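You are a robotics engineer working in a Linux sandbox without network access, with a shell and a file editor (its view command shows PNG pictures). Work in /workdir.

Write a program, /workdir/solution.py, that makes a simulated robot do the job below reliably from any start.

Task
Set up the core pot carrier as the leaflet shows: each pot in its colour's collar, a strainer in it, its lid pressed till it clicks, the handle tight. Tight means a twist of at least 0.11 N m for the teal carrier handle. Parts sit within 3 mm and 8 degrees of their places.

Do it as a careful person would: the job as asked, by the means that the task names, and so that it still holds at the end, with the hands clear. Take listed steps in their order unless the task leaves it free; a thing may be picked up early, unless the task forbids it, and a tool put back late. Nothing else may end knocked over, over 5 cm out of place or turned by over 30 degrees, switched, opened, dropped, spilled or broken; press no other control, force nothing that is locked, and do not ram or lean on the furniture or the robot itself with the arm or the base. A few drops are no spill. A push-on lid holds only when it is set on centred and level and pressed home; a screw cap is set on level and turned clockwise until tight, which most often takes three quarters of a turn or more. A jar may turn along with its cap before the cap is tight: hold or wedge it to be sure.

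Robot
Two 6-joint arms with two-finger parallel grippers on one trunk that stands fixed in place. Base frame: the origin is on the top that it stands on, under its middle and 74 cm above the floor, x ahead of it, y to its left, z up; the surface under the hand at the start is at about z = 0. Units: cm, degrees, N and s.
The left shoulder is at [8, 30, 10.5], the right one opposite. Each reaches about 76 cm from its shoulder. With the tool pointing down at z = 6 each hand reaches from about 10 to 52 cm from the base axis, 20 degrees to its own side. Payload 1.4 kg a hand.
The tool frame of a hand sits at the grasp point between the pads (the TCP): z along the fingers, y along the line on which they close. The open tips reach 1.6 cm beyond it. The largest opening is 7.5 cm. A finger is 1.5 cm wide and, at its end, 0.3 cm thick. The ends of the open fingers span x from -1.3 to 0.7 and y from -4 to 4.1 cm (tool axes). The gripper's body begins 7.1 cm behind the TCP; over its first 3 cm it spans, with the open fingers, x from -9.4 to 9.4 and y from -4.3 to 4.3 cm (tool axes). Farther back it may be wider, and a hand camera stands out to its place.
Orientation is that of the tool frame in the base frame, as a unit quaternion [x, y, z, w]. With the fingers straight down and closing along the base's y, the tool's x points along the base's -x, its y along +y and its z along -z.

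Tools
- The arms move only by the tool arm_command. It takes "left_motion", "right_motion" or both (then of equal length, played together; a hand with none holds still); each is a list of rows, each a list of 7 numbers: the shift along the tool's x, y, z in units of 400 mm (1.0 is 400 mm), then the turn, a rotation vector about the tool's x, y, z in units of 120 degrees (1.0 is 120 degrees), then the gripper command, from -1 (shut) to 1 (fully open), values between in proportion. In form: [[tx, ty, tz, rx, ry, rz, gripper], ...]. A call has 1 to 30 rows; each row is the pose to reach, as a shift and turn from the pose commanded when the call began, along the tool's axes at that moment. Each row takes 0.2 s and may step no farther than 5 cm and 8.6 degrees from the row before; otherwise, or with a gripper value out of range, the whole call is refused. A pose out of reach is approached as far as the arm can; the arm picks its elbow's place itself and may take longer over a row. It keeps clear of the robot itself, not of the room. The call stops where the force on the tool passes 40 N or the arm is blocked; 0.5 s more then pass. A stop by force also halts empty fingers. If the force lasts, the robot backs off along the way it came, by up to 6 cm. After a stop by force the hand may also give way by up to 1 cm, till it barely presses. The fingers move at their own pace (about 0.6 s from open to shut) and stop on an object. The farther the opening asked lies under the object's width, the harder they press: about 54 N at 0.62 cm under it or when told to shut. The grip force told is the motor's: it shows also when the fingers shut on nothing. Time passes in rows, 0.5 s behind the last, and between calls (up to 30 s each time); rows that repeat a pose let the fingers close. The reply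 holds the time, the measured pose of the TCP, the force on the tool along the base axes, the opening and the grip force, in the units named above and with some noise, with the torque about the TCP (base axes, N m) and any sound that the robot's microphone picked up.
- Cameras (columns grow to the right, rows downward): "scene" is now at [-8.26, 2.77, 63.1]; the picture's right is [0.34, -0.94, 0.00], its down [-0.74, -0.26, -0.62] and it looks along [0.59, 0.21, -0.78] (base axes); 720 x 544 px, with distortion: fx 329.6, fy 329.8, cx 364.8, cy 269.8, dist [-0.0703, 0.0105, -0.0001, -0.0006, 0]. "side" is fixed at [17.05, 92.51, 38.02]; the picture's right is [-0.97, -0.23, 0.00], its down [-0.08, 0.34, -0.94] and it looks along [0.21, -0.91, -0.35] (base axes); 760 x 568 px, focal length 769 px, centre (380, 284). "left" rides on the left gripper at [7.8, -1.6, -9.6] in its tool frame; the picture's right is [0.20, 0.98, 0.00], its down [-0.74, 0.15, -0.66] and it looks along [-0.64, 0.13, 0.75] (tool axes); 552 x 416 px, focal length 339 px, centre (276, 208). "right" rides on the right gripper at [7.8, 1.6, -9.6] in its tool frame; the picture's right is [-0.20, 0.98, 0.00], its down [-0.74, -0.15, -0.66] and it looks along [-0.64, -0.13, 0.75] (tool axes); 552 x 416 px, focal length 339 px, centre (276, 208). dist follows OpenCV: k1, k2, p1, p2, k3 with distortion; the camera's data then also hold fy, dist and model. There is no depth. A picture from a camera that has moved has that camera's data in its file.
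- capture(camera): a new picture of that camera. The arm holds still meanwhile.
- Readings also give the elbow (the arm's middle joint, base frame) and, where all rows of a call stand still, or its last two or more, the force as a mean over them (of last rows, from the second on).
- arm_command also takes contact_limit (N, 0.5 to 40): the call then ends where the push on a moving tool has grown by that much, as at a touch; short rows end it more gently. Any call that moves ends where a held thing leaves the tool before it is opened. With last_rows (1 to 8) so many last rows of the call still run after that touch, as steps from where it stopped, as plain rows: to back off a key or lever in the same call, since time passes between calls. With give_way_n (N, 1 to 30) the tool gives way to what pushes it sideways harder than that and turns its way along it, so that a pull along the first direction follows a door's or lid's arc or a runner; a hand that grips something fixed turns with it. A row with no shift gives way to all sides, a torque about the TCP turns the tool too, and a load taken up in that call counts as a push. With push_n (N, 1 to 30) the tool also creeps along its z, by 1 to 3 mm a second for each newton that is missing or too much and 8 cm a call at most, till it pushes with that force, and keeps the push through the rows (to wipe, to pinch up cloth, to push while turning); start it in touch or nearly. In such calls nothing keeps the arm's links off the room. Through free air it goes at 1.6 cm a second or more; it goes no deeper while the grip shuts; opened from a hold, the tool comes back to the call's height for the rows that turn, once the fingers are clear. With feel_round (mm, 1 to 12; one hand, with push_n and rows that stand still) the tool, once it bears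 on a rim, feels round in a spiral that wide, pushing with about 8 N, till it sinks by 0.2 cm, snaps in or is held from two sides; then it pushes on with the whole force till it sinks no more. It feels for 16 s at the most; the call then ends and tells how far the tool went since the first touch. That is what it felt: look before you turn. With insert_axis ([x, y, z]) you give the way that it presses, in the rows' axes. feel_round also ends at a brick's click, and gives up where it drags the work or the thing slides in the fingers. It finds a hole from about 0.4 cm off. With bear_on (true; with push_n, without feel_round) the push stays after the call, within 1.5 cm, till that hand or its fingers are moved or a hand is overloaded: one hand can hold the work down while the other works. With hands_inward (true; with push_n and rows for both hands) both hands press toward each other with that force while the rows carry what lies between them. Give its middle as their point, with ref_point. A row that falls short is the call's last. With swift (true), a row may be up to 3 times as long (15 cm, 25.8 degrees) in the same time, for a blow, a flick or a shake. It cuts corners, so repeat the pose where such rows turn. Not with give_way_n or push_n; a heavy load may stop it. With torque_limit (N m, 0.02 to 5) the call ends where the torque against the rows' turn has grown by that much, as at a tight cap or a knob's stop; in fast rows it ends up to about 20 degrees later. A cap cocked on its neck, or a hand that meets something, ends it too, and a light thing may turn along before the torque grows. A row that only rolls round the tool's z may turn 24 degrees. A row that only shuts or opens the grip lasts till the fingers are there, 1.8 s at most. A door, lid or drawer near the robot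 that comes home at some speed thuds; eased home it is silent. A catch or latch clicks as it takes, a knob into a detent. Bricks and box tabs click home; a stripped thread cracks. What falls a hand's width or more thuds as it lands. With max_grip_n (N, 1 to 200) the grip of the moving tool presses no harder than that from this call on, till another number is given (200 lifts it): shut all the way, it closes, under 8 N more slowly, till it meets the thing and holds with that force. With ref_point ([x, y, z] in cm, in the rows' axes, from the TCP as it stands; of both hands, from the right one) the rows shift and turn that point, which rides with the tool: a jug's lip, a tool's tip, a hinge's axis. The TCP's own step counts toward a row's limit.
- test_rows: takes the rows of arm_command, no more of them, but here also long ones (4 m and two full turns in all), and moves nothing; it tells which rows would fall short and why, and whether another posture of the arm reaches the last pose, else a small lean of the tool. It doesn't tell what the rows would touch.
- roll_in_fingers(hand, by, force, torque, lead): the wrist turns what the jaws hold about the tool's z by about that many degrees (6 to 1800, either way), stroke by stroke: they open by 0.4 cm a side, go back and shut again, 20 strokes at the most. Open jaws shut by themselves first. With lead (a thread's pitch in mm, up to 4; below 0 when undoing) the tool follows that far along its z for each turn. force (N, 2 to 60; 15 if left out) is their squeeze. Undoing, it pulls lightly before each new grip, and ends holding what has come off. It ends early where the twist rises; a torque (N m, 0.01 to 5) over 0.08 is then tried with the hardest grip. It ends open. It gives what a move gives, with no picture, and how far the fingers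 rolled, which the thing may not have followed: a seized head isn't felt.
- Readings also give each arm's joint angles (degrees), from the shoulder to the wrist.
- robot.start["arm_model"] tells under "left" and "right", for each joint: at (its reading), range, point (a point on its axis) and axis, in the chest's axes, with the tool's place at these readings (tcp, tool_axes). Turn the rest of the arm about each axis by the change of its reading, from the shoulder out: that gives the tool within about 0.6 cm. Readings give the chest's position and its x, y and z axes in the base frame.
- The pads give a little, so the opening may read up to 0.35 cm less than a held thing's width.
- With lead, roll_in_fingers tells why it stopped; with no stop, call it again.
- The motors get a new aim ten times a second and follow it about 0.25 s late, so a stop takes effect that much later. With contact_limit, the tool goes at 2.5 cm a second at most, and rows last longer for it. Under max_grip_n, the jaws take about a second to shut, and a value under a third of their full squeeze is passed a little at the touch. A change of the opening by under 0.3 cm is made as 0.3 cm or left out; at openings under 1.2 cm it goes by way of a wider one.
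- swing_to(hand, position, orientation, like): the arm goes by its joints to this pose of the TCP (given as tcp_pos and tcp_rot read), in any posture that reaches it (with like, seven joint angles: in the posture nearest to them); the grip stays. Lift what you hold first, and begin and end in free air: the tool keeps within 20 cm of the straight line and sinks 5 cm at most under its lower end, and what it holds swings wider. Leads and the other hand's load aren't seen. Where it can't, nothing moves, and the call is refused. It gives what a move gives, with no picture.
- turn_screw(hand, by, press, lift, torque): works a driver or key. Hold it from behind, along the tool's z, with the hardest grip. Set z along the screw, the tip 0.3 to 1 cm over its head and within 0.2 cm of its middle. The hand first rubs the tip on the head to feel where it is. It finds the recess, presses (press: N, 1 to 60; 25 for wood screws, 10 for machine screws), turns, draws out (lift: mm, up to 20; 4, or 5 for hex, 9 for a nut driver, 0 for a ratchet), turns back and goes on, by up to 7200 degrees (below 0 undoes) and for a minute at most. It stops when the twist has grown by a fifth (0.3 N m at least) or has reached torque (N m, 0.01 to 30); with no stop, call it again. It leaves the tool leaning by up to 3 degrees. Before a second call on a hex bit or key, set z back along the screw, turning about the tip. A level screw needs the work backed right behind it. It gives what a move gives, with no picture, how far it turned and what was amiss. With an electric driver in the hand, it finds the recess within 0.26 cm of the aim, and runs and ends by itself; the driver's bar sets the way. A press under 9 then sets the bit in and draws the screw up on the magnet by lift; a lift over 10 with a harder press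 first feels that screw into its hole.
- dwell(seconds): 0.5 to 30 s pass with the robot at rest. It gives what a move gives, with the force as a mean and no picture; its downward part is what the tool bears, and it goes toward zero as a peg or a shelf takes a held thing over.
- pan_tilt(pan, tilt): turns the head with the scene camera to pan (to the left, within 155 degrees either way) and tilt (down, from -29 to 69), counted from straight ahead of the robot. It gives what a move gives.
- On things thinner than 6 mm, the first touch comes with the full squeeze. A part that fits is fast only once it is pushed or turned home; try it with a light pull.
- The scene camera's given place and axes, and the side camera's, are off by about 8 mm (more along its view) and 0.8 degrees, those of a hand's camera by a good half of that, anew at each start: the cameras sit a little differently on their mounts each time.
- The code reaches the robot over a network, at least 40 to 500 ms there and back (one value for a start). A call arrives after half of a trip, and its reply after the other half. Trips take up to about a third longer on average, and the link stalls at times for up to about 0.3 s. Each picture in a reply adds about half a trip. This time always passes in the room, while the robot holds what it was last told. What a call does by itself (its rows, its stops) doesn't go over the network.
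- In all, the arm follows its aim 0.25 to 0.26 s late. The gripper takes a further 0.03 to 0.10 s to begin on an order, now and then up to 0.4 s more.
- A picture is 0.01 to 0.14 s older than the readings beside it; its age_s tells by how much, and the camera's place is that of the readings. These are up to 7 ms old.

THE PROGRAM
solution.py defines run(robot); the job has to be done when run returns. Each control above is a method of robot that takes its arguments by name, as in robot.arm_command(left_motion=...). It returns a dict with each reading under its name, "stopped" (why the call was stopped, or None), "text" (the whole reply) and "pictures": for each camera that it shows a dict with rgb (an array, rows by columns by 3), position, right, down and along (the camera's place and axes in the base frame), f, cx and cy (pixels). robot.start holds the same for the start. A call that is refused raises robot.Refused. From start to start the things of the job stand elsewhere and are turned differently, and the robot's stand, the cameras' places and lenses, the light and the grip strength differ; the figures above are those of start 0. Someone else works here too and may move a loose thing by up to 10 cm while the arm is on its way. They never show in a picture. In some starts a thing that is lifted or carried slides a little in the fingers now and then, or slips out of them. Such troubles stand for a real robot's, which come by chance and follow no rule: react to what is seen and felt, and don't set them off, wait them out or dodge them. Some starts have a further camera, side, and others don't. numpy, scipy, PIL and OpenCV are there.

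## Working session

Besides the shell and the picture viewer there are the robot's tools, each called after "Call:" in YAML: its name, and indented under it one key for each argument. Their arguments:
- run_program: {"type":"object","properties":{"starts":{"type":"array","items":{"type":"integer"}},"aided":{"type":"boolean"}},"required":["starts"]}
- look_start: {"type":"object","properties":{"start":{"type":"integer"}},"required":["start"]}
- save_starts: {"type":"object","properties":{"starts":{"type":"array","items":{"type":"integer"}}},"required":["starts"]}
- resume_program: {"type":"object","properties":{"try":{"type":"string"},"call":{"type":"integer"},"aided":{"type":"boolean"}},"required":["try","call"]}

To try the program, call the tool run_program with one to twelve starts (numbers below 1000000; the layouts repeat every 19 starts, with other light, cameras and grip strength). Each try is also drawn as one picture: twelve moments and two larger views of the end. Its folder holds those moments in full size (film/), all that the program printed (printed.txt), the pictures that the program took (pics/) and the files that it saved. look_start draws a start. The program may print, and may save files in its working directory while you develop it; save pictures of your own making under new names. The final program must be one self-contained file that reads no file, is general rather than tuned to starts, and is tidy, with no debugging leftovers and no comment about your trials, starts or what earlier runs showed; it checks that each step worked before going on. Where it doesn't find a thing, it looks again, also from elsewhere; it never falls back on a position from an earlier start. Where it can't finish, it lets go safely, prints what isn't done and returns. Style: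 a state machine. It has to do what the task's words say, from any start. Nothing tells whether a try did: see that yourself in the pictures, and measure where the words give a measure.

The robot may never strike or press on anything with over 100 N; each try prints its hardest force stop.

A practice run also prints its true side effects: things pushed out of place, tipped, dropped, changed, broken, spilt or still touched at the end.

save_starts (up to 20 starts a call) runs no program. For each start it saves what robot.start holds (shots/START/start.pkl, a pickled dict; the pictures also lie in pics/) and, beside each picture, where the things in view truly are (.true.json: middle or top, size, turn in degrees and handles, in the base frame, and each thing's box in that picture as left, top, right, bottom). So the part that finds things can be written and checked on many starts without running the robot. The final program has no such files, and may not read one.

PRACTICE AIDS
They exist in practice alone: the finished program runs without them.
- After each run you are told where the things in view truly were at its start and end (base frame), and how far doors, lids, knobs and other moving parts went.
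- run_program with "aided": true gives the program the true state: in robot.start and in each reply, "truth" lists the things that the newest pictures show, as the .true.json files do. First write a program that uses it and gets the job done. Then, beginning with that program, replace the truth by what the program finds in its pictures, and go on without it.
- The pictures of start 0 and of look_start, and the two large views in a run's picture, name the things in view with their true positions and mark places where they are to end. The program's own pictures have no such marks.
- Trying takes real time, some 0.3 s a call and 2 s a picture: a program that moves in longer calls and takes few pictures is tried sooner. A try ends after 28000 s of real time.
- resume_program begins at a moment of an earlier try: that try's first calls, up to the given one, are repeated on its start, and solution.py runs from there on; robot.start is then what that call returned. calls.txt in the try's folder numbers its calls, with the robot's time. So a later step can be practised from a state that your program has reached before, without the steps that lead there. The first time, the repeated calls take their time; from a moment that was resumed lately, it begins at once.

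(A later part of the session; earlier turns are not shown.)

View /workdir/tmp/a.png

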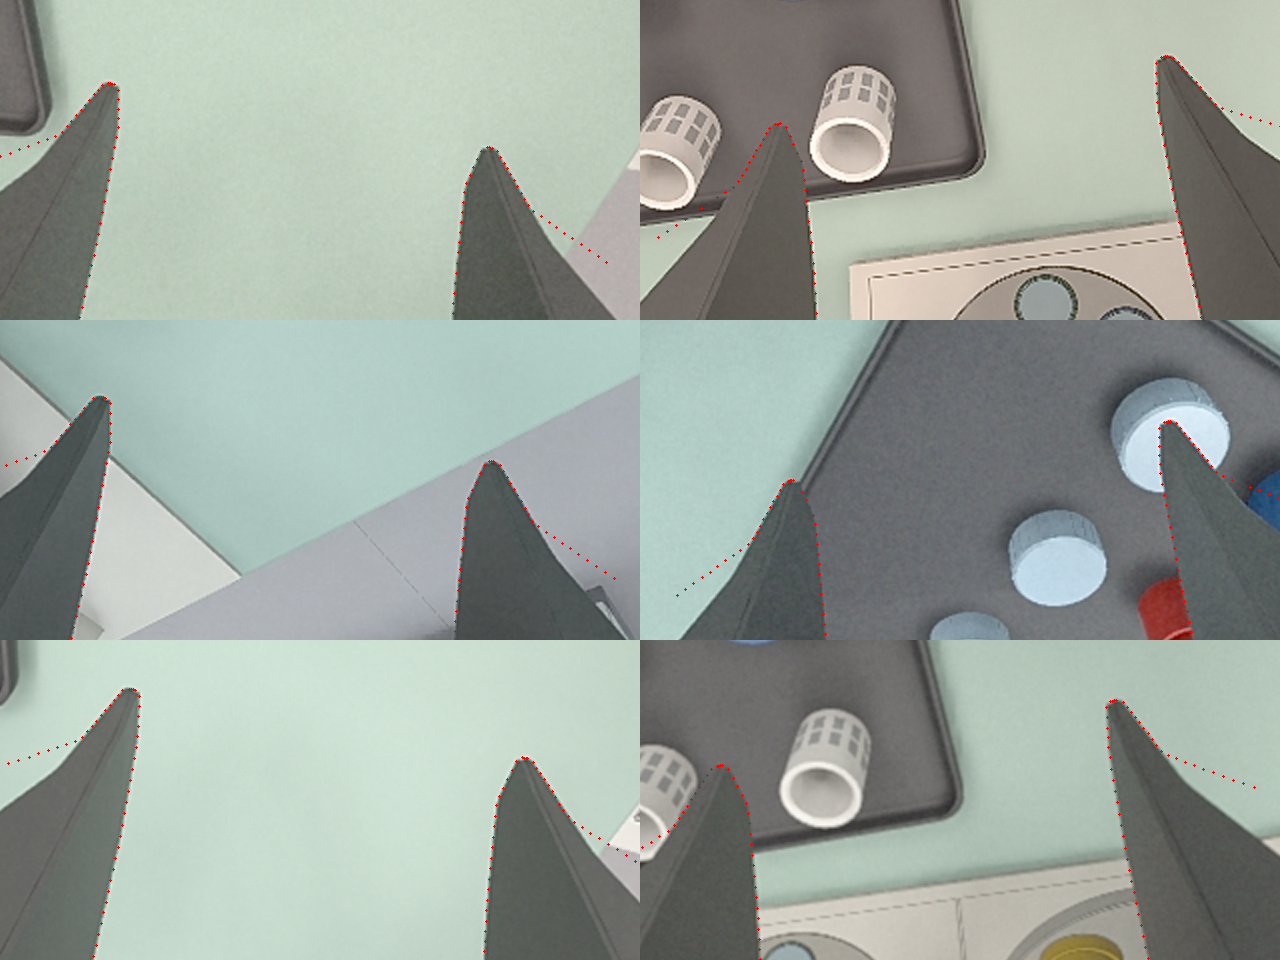

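```bash
cd /workdir && ls -R src dev tmp | head -80 && cat src/a_geometry.py
```

```text
dev:
base.py
exp_head.py
geo1.py
lib.py
t1.py
t2.py
t3.py
t4.py
t5.py

src:
a_geometry.py
b_vision.py

tmp:
a.png
b.png
cal.pkl
layouts.txt
sc0.png
sc1.png
sc2.png
sc3.png
sc4.png
z.png
import cv2
import numpy as np
from scipy.spatial.transform import Rotation

# Lengths are in cm and angles in degrees, except where a name or comment says otherwise.
UP = np.array([0.0, 0.0, 1.0])
COLOURS = ("red", "orange", "yellow", "green", "blue", "purple")  # clockwise round the disc
HUES = dict(red=0, orange=25, yellow=49, green=137, blue=218, purple=267, teal=184)

DISC_RADIUS, DISC_TOP, COLLAR_CIRCLE = 8.11, 1.3, 5.6
COLLAR_OUTER, COLLAR_INNER, COLLAR_TOP = 2.03, 1.69, 2.2
TRAY_TOP = 0.4
SHAPES = dict(pot=(1.6, 3.0, 1.38), strainer=(1.3, 3.5, 1.08), lid=(1.9, 1.8, 0.0))  # radius, height, bore
HANDLE = ((1.1, 0.0, 1.4), (0.65, 1.4, 6.3), (1.4, 6.3, 8.0))  # foot, stem, knob: radius, from, to
HANDLE_LENGTH = HANDLE[2][2]


def unit(v):
    v = np.asarray(v, float)
    return v / np.maximum(np.linalg.norm(v, axis=-1, keepdims=True), 1e-12)


def wrap(angle):
    return (np.asarray(angle) + 180.0) % 360.0 - 180.0


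def bearing(v):
    v = np.asarray(v)
    return np.degrees(np.arctan2(v[..., 1], v[..., 0]))


def heading(angle):
    a = np.radians(angle)
    return np.stack([np.cos(a), np.sin(a), np.zeros_like(a)], -1)


def span(a, b):
    """Horizontal distance."""
    return np.linalg.norm(np.asarray(a)[..., :2] - np.asarray(b)[..., :2], axis=-1)


def at_height(p, z):
    return np.array([p[0], p[1], z], float)


def angle_between(a, b):
    return float(np.degrees(np.arccos(np.clip(unit(a) @ unit(b), -1, 1))))


def ramp(x, low, high):
    return np.clip((x - low) / (high - low), 0.0, 1.0)


def about(axis, angle):
    """Rotation matrices about the base axis 0, 1 or 2."""
    a = np.radians(angle)
    i, j = (axis + 1) % 3, (axis + 2) % 3
    m = np.zeros(np.shape(a) + (3, 3))
    m[..., axis, axis] = 1
    m[..., i, i] = m[..., j, j] = np.cos(a)
    m[..., j, i] = np.sin(a)
    m[..., i, j] = -np.sin(a)
    return m


def turn(rotvec):
    return Rotation.from_rotvec(rotvec).as_matrix()


def rotvec(matrix):
    return Rotation.from_matrix(matrix).as_rotvec()


def turn_onto(a, b):
    """The smallest rotation that takes direction a to direction b."""
    axis = np.cross(unit(a), unit(b))
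    if np.linalg.norm(axis) < 1e-9:
        axis = np.cross(a, [0.6, 0.8, 0.1])
    return turn(unit(axis) * np.radians(angle_between(a, b)))


def pointing(yaw, lean):
    """Tool axes with a level closing line: fingers down, their tips swung by lean toward yaw."""
    return about(2, yaw) @ about(1, 180.0 - np.asarray(lean, float))


class Pose:
    """Axes (as columns) and origin of a frame."""

    def __init__(self, axes, origin):
        self.R, self.p = np.array(axes, float), np.array(origin, float)

    def __matmul__(self, other):
        return Pose(self.R @ other.R, self.R @ other.p + self.p)

    def __call__(self, points):
        return np.asarray(points) @ self.R.T + self.p

    def inverse(self):
        return Pose(self.R.T, -self.R.T @ self.p)

    def shifted(self, shift):
        return Pose(self.R, self.p + shift)

    def moved(self, step):
        """Shifted by step[:3] and turned about its origin by the rotation vector step[3:] (radians)."""
        return Pose(turn(step[3:]) @ self.R, self.p + step[:3])

    def step_from(self, other):
        return np.r_[self.p - other.p, rotvec(self.R @ other.R.T)]

    @property
    def axis(self):
        return self.R[:, 2]


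def upright(point, yaw=0.0):
    return Pose(about(2, yaw), point)


class Chain:
    """An arm's links. Its angles are: bearing of the arm's plane; slopes of upper arm, forearm and
    wrist link from the vertical; side lean and roll of the tool."""

    def __init__(self, model, chest):
        point, at = np.array(model["point"]) + chest, model["at"]
        axis, tool = np.array(model["axis"]), np.array(model["tool_axes"]).T
        wrist = point[5] + axis[5] * ((point[6] - point[5]) @ axis[5])
        self.base = at_height(point[0], 0.0)
        self.shoulder = (span(point[1], point[0]), point[1][2])
        self.links = np.linalg.norm([point[3] - point[1], point[4] - point[3], wrist - point[4]], axis=1)
        self.reach = tool.T @ (np.array(model["tcp"]) + chest - wrist)
        self.crook = at[1] + at[3] - angle_between(point[4] - point[3], UP)
        limits = np.array(model["range"])
        self.limits = np.array([np.sort(limits[0] * axis[0][2]), limits[1],
                                (self.crook + 14, limits[3][1]), limits[4], limits[5] - 90, limits[6]])

    def joints(self, angles):
        """Places of shoulder, elbow, forearm's end and wrist."""
        out = heading(angles[..., 0])
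        points = [self.base + out * self.shoulder[0] + UP * self.shoulder[1]]
        for k, length in enumerate(self.links):
            slope = np.radians(angles[..., k + 1, None])
            points.append(points[-1] + length * (out * np.sin(slope) + UP * np.cos(slope)))
        return points

    def forward(self, angles):
        R = about(2, angles[..., 0]) @ about(1, angles[..., 3]) @ about(0, angles[..., 4]) @ about(2, angles[..., 5])
        return R, self.joints(angles)[3] + R @ self.reach

    def inverse(self, R, p):
        wrist = p - R @ self.reach - self.base
        swing = bearing(wrist)
        M = about(2, -swing) @ R
        slope = np.arctan2(M[..., 0, 2], M[..., 2, 2]) % (2 * np.pi)
        out = np.hypot(wrist[..., 0], wrist[..., 1]) - self.shoulder[0] - self.links[2] * np.sin(slope)
        up = wrist[..., 2] - self.shoulder[1] - self.links[2] * np.cos(slope)
        far, (l1, l2) = np.hypot(out, up), self.links[:2]
        line = np.arctan2(out, up)
        upper = line - np.arccos(np.clip((far ** 2 + l1 ** 2 - l2 ** 2) / (2 * far * l1), -1, 1))
        fore = line + np.arccos(np.clip((far ** 2 + l2 ** 2 - l1 ** 2) / (2 * far * l2), -1, 1))
        side, roll = -np.arcsin(np.clip(M[..., 1, 2], -1, 1)), np.arctan2(M[..., 1, 0], M[..., 1, 1])
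        return np.stack([swing, *np.degrees([upper, fore, slope, side, roll])], -1)

    def margin(self, angles):
        """How far the nearest joint is from its end."""
        q = angles.copy()
        q[..., 2] += self.crook - angles[..., 1]
        q[..., 3] -= self.crook + angles[..., 2]
        return np.minimum(q - self.limits[:, 0], self.limits[:, 1] - q).min(-1)
```

```bash
cd /workdir && cat src/b_vision.py
```

```text
# ---------------------------------------------------------------------------------------------- seeing

TABLE_TINT = np.array([0.195, 0.055])  # log of green over red and of green over blue
FINGER = np.array([(0.65, 0, 1.6), (-0.65, 0, 1.6), (0.65, 0.3, 1.6), (-0.65, 0.3, 1.6), (0.7, 0.8, 0), (-2.0, 0, 0),
                   (0.8, 2.2, -2.5), (-4.4, 0, -2.0), (0.9, 3.4, -4.8), (0.9, 0, -4.8), (-9.4, 0, -4.6)])


class Balance:
    """Keeps a camera's colour gains, taken from the table top whenever enough of it is in view."""

    def __init__(self):
        self.gains = np.ones(3, np.float32)

    def __call__(self, rgb):
        pixels = cv2.GaussianBlur(rgb, (0, 0), 1.5)[::3, ::3].reshape(-1, 3) + 1
        tint = np.log(pixels[:, 1:2] / pixels[:, ::2])
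        table = (abs(tint.mean(1) - 0.14) < 0.06) & (abs(tint[:, 0] - tint[:, 1] - 0.14) < 0.28) & (pixels[:, 1] > 90)
        if table.mean() > 0.04:
            middle = np.median(tint[table], 0)
            for _ in range(4):
                near = table & (np.linalg.norm(tint - middle, axis=1) < 0.05)
                middle = tint[near].mean(0) if near.any() else middle
            if near.mean() > 0.03:
                cast = middle - TABLE_TINT
                self.gains = np.float32(np.exp([cast[0], 0, cast[1]]) * 180 / np.percentile(pixels[near, 1], 80))
        return rgb * self.gains


class View:
    """A picture with the believed pose of its camera."""

    def __init__(self, picture, pose, balance):
        self.pose = pose
        self.focal = np.array([picture["f"], picture.get("fy", picture["f"])])
        self.centre = np.array([picture["cx"], picture["cy"]]) - 0.5
        self.lens = np.array(picture.get("dist", np.zeros(5)), float)
        rgb = balance(np.asarray(picture["rgb"], np.float32))
        self.rgb = cv2.GaussianBlur(rgb, (0, 0), 0.7)
        self.hsv = cv2.split(cv2.cvtColor(cv2.GaussianBlur(rgb, (0, 0), 1.0) / 255, cv2.COLOR_RGB2HSV))
        self.clear = np.ones(rgb.shape[:2], np.float32)
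        self.maps = {}

    def project(self, points):
        q = (np.asarray(points) - self.pose.p) @ self.pose.R
        xy = np.clip(q[..., :2] / np.maximum(q[..., 2:], 0.1), -2, 2)
        r2 = np.sum(xy * xy, -1, keepdims=True)
        return xy * (1 + r2 * (self.lens[0] + r2 * self.lens[1])) * self.focal + self.centre

    def rays(self, pixels):
        xy = seen = (np.asarray(pixels, float) - self.centre) / self.focal
        for _ in range(8):
            r2 = np.sum(xy * xy, -1, keepdims=True)
            xy = seen / (1 + r2 * (self.lens[0] + r2 * self.lens[1]))
        return unit(np.concatenate([xy, np.ones_like(xy[..., :1])], -1)) @ self.pose.R.T

    def on_level(self, pixels, z):
        """Where the rays through the pixels meet the level z."""
        rays = self.rays(pixels)
        return self.pose.p + rays * (z - self.pose.p[2]) / np.minimum(rays[..., 2:], -1e-3)

    def blind(self, points, margin=3):
        """Marks what the hull of the points covers as not to be trusted."""
        hull = cv2.convexHull(np.round(self.project(points)).astype(np.int32))
        cv2.fillConvexPoly(self.clear, hull, 0)
        cv2.polylines(self.clear, [hull], True, 0, 2 * margin)

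    @staticmethod
    def sample(image, pixels):
        flat = np.float32(pixels).reshape(-1, 2)
        grid = np.resize(flat, (len(flat) // 512 + 1, 512, 2))
        values = cv2.remap(image, grid, None, cv2.INTER_LINEAR, borderMode=cv2.BORDER_CONSTANT)
        return values.reshape((-1,) + image.shape[2:])[:len(flat)].reshape(np.shape(pixels)[:-1] + image.shape[2:])

    def like(self, stuff):
        """For each pixel, from 0 to 1, how much it looks like the stuff."""
        if stuff not in self.maps:
            hue, sat, val = self.hsv

            def tone(middle, inner, outer):
                return ramp(abs(wrap(hue - middle)), outer, inner)

            if stuff in HUES:
                width = dict(red=9, orange=8, yellow=9, teal=10, blue=12).get(stuff, 18)
                found = tone(HUES[stuff], width, width + 7) * ramp(sat, 0.28, 0.42) * ramp(sat * val, 0.03, 0.06)
            elif stuff == "lid":
                found = tone(205, 14, 24) * ramp(sat, 0.09, 0.15) * ramp(sat, 0.55, 0.42) * ramp(val, 0.17, 0.26)
            elif stuff == "strainer":
                found = ramp(sat, 0.16, 0.10) * ramp(val, 0.26, 0.38)
            elif stuff == "disc":
                found = ramp(sat, 0.13, 0.07) * ramp(val, 0.3, 0.45)
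            elif stuff == "table":
                found = tone(158, 22, 35) * ramp(sat, 0.07, 0.12) * ramp(sat, 0.42, 0.32) * ramp(val, 0.22, 0.32)
            elif stuff == "tray":
                found = ramp(sat * val, 0.09, 0.05) * ramp(val, 0.40, 0.32)
            elif stuff == "cloth":
                found = tone(335, 14, 22) * ramp(sat, 0.14, 0.22) * ramp(sat, 0.7, 0.6)
            else:
                found = np.maximum(self.like("table"), self.like("tray"))
            self.maps[stuff] = np.float32(found)
        return self.maps[stuff]


class Drum:
    """A cylinder along the z of its frame; with a bore it is open at the top."""

    def __init__(self, stuff, radius, low, high, bore=0.0, middle=(0, 0), through=False, weight=1.0):
        self.stuff, self.radius, self.low, self.high, self.bore = stuff, radius, low, high, bore
        self.middle, self.through, self.weight = np.array([middle[0], middle[1], 0.0]), through, weight

    def hides(self, points, eye):
        """Which points it covers as seen from eye, all in its own frame."""
        start, way = points - self.middle, eye - points
        a = np.sum(way[:, :2] ** 2, 1) + 1e-9
        b = np.sum(start[:, :2] * way[:, :2], 1)
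        square = b * b - a * (np.sum(start[:, :2] ** 2, 1) - self.radius ** 2)
        root, rise = np.sqrt(np.maximum(square, 0)), np.where(abs(way[:, 2]) < 1e-6, 1e-6, way[:, 2])
        ends = (np.array([[self.low], [self.high]]) - start[:, 2]) / rise
        enter = np.maximum(np.maximum((-b - root) / a, ends.min(0)), 0.002)
        return (square > 0) & (enter < np.minimum(np.minimum((-b + root) / a, ends.max(0)), 1))

    def edges(self, eye):
        """Points on its visible edges, their tangents, the ways out of it, and which are creases."""
        ring = heading(np.arange(0, 360, 7.5 if self.radius < 5 else 4))
        along = np.cross(UP, ring)
        sight = eye - self.middle
        near_z, far_z = (self.high, self.low) if sight[2] > (self.low + self.high) / 2 else (self.low, self.high)
        capped = not self.low < sight[2] < self.high
        facing = (ring @ sight - self.radius) / np.linalg.norm(sight - UP * near_z)
        end = UP * np.sign(near_z - far_z)
        parts = [(ring * self.radius + UP * far_z, along, ring - end, facing > 0.04, False),
                 (ring * self.radius + UP * near_z, along, ring + end, (facing < -0.04) & capped, False),
                 (ring * self.radius + UP * near_z, along, ring - end, (facing > 0.2) & capped, True),
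                 (ring * self.radius + UP * near_z, along, ring + end, (facing > 0.04) & (not capped), False)]
        if self.bore and near_z == self.high and capped:
            parts.append((ring * self.bore + UP * self.high, along, -ring, facing > 0.25, not self.through))
            if self.through:
                parts.append((ring * self.bore + UP * self.low, along, -ring, facing < -0.3, False))
            else:
                parts.append((ring * self.bore + UP * self.high, along, -ring, facing <= 0.25, True))
        away = np.hypot(sight[0], sight[1])
        if away > 1.2 * self.radius and self.high - self.low > 1:
            levels = np.arange(self.low + 0.2, self.high - 0.1, 0.2)[:, None] * UP
            for sign in (-1, 1):
                out = np.tile(heading(bearing(sight) + sign * np.degrees(np.arccos(self.radius / away))), (len(levels), 1))
                parts.append((out * self.radius + levels, out * 0 + UP, out, np.ones(len(out), bool), False))
        points, tangents, outs = (np.vstack([part[k][part[3]] for part in parts]) for k in range(3))
        return points + self.middle, tangents, outs, np.concatenate([np.full(part[3].sum(), part[4]) for part in parts])


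class Fit:
    """A pose found in a picture, what the picture tells about it, and how much of the outline bore it out."""

    def __init__(self, pose, information, hits, count):
        self.pose, self.information, self.hits, self.count = pose, information, hits, count
        self.support = hits / max(count, 1)


def visible_edges(view, drums, pose, screens):
    """The edge samples of drums at pose that neither they nor the screens (drum, pose) hide."""
    eye, rows = pose.inverse()(view.pose.p), []
    for drum in drums:
        if drum.weight:
            points, tangents, outs, crease = drum.edges(eye)
            keep = np.ones(len(points), bool)
            for other in drums:
                if other is not drum and not other.through:
                    keep &= ~other.hides(points + 0.03 * outs, eye)
            rows.append((points[keep], tangents[keep], outs[keep], crease[keep],
                         np.full(keep.sum(), drum.stuff, object), np.full(keep.sum(), drum.weight)))
    points, tangents, outs, crease, stuff, weight = (np.concatenate(column) for column in zip(*rows))
    world = pose(points)
    pixels = view.project(world)
    along = unit(view.project(world + 0.01 * tangents @ pose.R.T) - pixels)
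    normals = np.stack([-along[:, 1], along[:, 0]], 1)
    normals *= np.sign(np.sum(normals * (view.project(world + 0.01 * outs @ pose.R.T) - pixels), 1))[:, None]
    keep = np.minimum(view.sample(view.clear, pixels + 3 * normals), view.sample(view.clear, pixels - 3 * normals)) > 0.99
    for drum, place in screens:
        keep &= ~drum.hides(place.inverse()(world), place.inverse()(view.pose.p))
    return points[keep], pixels[keep], normals[keep], crease[keep], stuff[keep], weight[keep]


def search_edges(view, pixels, normals, crease, stuff, reach):
    """Looks along each normal for its edge; gives the offsets in pixels and how sure each is."""
    steps = np.arange(-reach - 3, reach + 3.01, 0.5)
    lines = pixels[:, None] + steps[:, None] * normals[:, None]
    colour, likeness = view.sample(view.rgb, lines), np.zeros(lines.shape[:2], np.float32)
    for name in set(stuff):
        likeness[stuff == name] = view.sample(view.like(name), lines[stuff == name])
    change = (colour[:, 4:-8] + colour[:, 5:-7] - colour[:, 7:-5] - colour[:, 8:-4]) / 2
    inside = np.maximum(likeness[:, 1:-11], likeness[:, 3:-9])
    outside = np.minimum(likeness[:, 11:-1], likeness[:, 12:])
    strength = np.where(crease[:, None], np.maximum(change.sum(2), 0) * 0.58, np.linalg.norm(change, axis=2))
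    plain = crease | (stuff == "strainer")
    merit = strength * (0.1 + inside * np.where(plain[:, None], 1.0, 1.0 - 0.8 * outside))
    steps = steps[6:-6]
    merit *= np.exp(-0.5 * (steps / reach) ** 2) * (view.sample(view.clear, lines[:, 6:-6]) > 0.99)
    merit[:, 1:-1] *= (strength[:, 1:-1] >= strength[:, :-2]) & (strength[:, 1:-1] > strength[:, 2:])
    best, row = merit[:, 1:-1].argmax(1) + 1, np.arange(len(pixels))
    before, peak, after = strength[row, best - 1], strength[row, best], strength[row, best + 1]
    offset = steps[best] + np.clip(0.25 * (before - after) / np.minimum(before - 2 * peak + after, -1e-6), -0.5, 0.5)
    return offset, ramp(merit[row, best], 2.0, 9.0)


def pose_slopes(view, world, pivot):
    """How the pixels of points move with a step of the frame at pivot that carries them."""
    pixels = view.project(world)
    by_shift = np.stack([(view.project(world + 1e-3 * e) - pixels) / 1e-3 for e in np.eye(3)], -1)
    return np.concatenate([by_shift, np.cross((world - pivot)[:, None], by_shift)], -1)


def spread(shift, tilt):
    """A covariance for steps of a pose."""
    return np.diag(np.r_[np.broadcast_to(shift, 3), np.radians(np.broadcast_to(tilt, 3))] ** 2)


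def fit_outline(view, drums, prior, doubt, screens=(), reaches=(7, 5, 3, 2.5, 2), start=None):
    """Moves the drums from prior (doubt is its covariance) till their edges lie on the picture's."""
    pose, stiffness = start or prior, np.linalg.inv(doubt)
    for reach in reaches:
        points, pixels, normals, crease, stuff, weight = visible_edges(view, drums, pose, screens)
        if len(points) < 12:
            return Fit(pose, np.zeros((6, 6)), 0, len(points))
        offset, sure = search_edges(view, pixels, normals, crease, stuff, reach)
        targets, width = pixels + offset[:, None] * normals, max(0.7, 0.3 * reach)
        for _ in range(4):
            world = pose(points)
            miss = np.sum((targets - view.project(world)) * normals, 1)
            slopes = np.einsum("ni,nij->nj", normals, pose_slopes(view, world, pose.p))
            weights = weight * sure / (1 + (miss / width) ** 2) ** 2 / max(1.0, width) ** 2
            information = slopes.T @ (slopes * weights[:, None])
            pull = slopes.T @ (weights * miss) - stiffness @ pose.step_from(prior)
            pose = pose.moved(np.linalg.solve(information + stiffness, pull))
    return Fit(pose, information, float(np.sum(sure * (abs(miss) < 1.2))), len(points))


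def template_score(view, places, samples, stuff):
    """Mean likeness of the samples (toward the camera, across, up) round each place, and the share in view."""
    toward = heading(bearing(view.pose.p - places))
    frames = np.stack([toward, np.cross(UP, toward), toward * 0 + UP], 1)
    pixels = view.project(places[:, None] + np.asarray(samples, float) @ frames)
    clear = view.sample(view.clear, pixels)
    return (view.sample(view.like(stuff), pixels) * clear).sum(1) / np.maximum(clear.sum(1), 1), clear.mean(1)


def arc(radius, z, first=0, last=330, step=30):
    return heading(np.arange(first, last + 1, step)) * radius + UP * z


def collar_offset(colour):
    return heading(-60.0 * COLOURS.index(colour)) * COLLAR_CIRCLE


def part_drums(kind, colour=None):
    if kind == "handle":
        return [Drum("teal", *piece) for piece in HANDLE]
    radius, height, bore = SHAPES[kind]
    return [Drum(colour or kind, radius, 0, height, bore)]


SEAT = dict(pot=DISC_TOP, strainer=DISC_TOP + 0.25, lid=DISC_TOP + 2.2, handle=DISC_TOP)  # height of a part's foot


def carrier_drums(filled):
    """The disc with what it holds; filled tells for each colour the kinds that are in place."""
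    drums = [Drum("disc", DISC_RADIUS, DISC_TOP - 0.01, DISC_TOP, through=True, weight=0.4)]
    for colour in COLOURS:
        middle, has = collar_offset(colour), filled[colour]
        drums.append(Drum(colour, COLLAR_OUTER, DISC_TOP, COLLAR_TOP, 0 if has else COLLAR_INNER, middle, not has))
        pot_top = SEAT["pot"] + SHAPES["pot"][1]
        if "lid" in has:
            drums.append(Drum(colour, SHAPES["pot"][0], COLLAR_TOP, SEAT["lid"], 0, middle, weight=0.3))
            drums.append(Drum("lid", SHAPES["lid"][0], SEAT["lid"], SEAT["lid"] + SHAPES["lid"][1], 0, middle, weight=0.4))
        elif "pot" in has:
            drums.append(Drum(colour, SHAPES["pot"][0], COLLAR_TOP, pot_top, SHAPES["pot"][2], middle, weight=0.4))
            if "strainer" in has:
                radius, height, bore = SHAPES["strainer"]
                drums.append(Drum("strainer", radius, pot_top, SEAT["strainer"] + height, bore, middle, weight=0.2))
    return drums


def search_disc(view, filled, around, extent):
    """Finds the ring of colours near a place. Gives its rough pose, its score and the collars' places."""
    step = 0.3
    ticks = np.arange(-extent - 8, extent + 8, step)
    grid = np.stack(np.meshgrid(ticks + around[0], ticks + around[1], [0.0], indexing="ij"), -1)[:, :, 0]
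    maps = []
    for colour in COLOURS:
        tinted = cv2.dilate(view.like(colour), np.ones((25, 25), np.uint8))
        near = view.sample(tinted, view.project(grid + heading(bearing(view.pose.p - grid)) * 1.9 + UP * 2)) > 0.5
        near |= view.sample(tinted, view.project(grid + UP * 3)) > 0.5
        if filled[colour]:
            inner = np.vstack([arc(1.9, 2.2, -90, 90), arc(2.05, 1.7, -60, 60), arc(1.6, 2.7, -60, 60)])
            outer = np.vstack([arc(2.7, DISC_TOP, -90, 90), arc(1.0, SEAT["lid"] + 1.8)[:12 * ("lid" in filled[colour])]])
            if "lid" not in filled[colour]:
                inner = np.vstack([inner, arc(1.5, SEAT["pot"] + 3, -90, 90)])
                outer = np.vstack([outer, arc(2.2, SEAT["pot"] + 3, 120, 240)])
        else:
            inner = np.vstack([arc(1.88, COLLAR_TOP), arc(2.05, 1.75, -60, 60)])
            outer = np.vstack([arc(0.5, 1.75), arc(2.7, DISC_TOP, -90, 90), arc(2.7, COLLAR_TOP, 90, 270)])
        score = np.zeros(grid.shape[:2], np.float32)
        if near.any():
            found, share = template_score(view, grid[near], inner, colour)
            spill = template_score(view, grid[near], outer, colour)[0]
            score[near] = np.maximum(found - 1.5 * spill, 0) * ramp(share, 0.15, 0.7)
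        maps.append(cv2.GaussianBlur(score, (0, 0), 0.7))
    wide = [cv2.GaussianBlur(cv2.dilate(m, np.ones((3, 3), np.uint8)), (0, 0), 1.0) for m in maps]
    pad, best = int(7 / step), (-1, None)
    for yaw in np.arange(0.0, 360, 3):
        shifts = [np.round((about(2, yaw) @ collar_offset(c))[:2] / step).astype(int) + pad for c in COLOURS]
        size = len(ticks) - 2 * pad
        total = sum(m[i:i + size, j:j + size] for m, (i, j) in zip(wide, shifts))
        i, j = np.unravel_index(total.argmax(), total.shape)
        if total[i, j] > best[0]:
            best = (float(total[i, j]), upright(grid[i + pad, j + pad], yaw))
    collars = {}
    for colour, score in zip(COLOURS, maps):
        score = score * (span(grid, best[1](collar_offset(colour))) < 1.3)
        if score.max() > 0.3:
            top = score > 0.85 * score.max()
            collars[colour] = np.average(grid[top], 0, score[top])
    return best[1], best[0], collars


def pose_from_collars(view, collars, prior, doubt, start):
    """The disc's pose that puts its collars where they were seen."""
    pose, stiffness = start, np.linalg.inv(doubt)
    points = np.array([collar_offset(c) for c in collars]) + 2 * UP
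    targets = view.project(np.array(list(collars.values())) + 2 * UP)
    for _ in range(6):
        miss = targets - view.project(pose(points))
        slopes = pose_slopes(view, pose(points), pose.p).reshape(-1, 6)
        weights = np.repeat(1 / (9 + np.sum(miss ** 2, 1) / 4), 2)
        pull = slopes.T @ (weights * miss.ravel()) - stiffness @ pose.step_from(prior)
        pose = pose.moved(np.linalg.solve(slopes.T @ (slopes * weights[:, None]) + stiffness, pull))
    return pose
```

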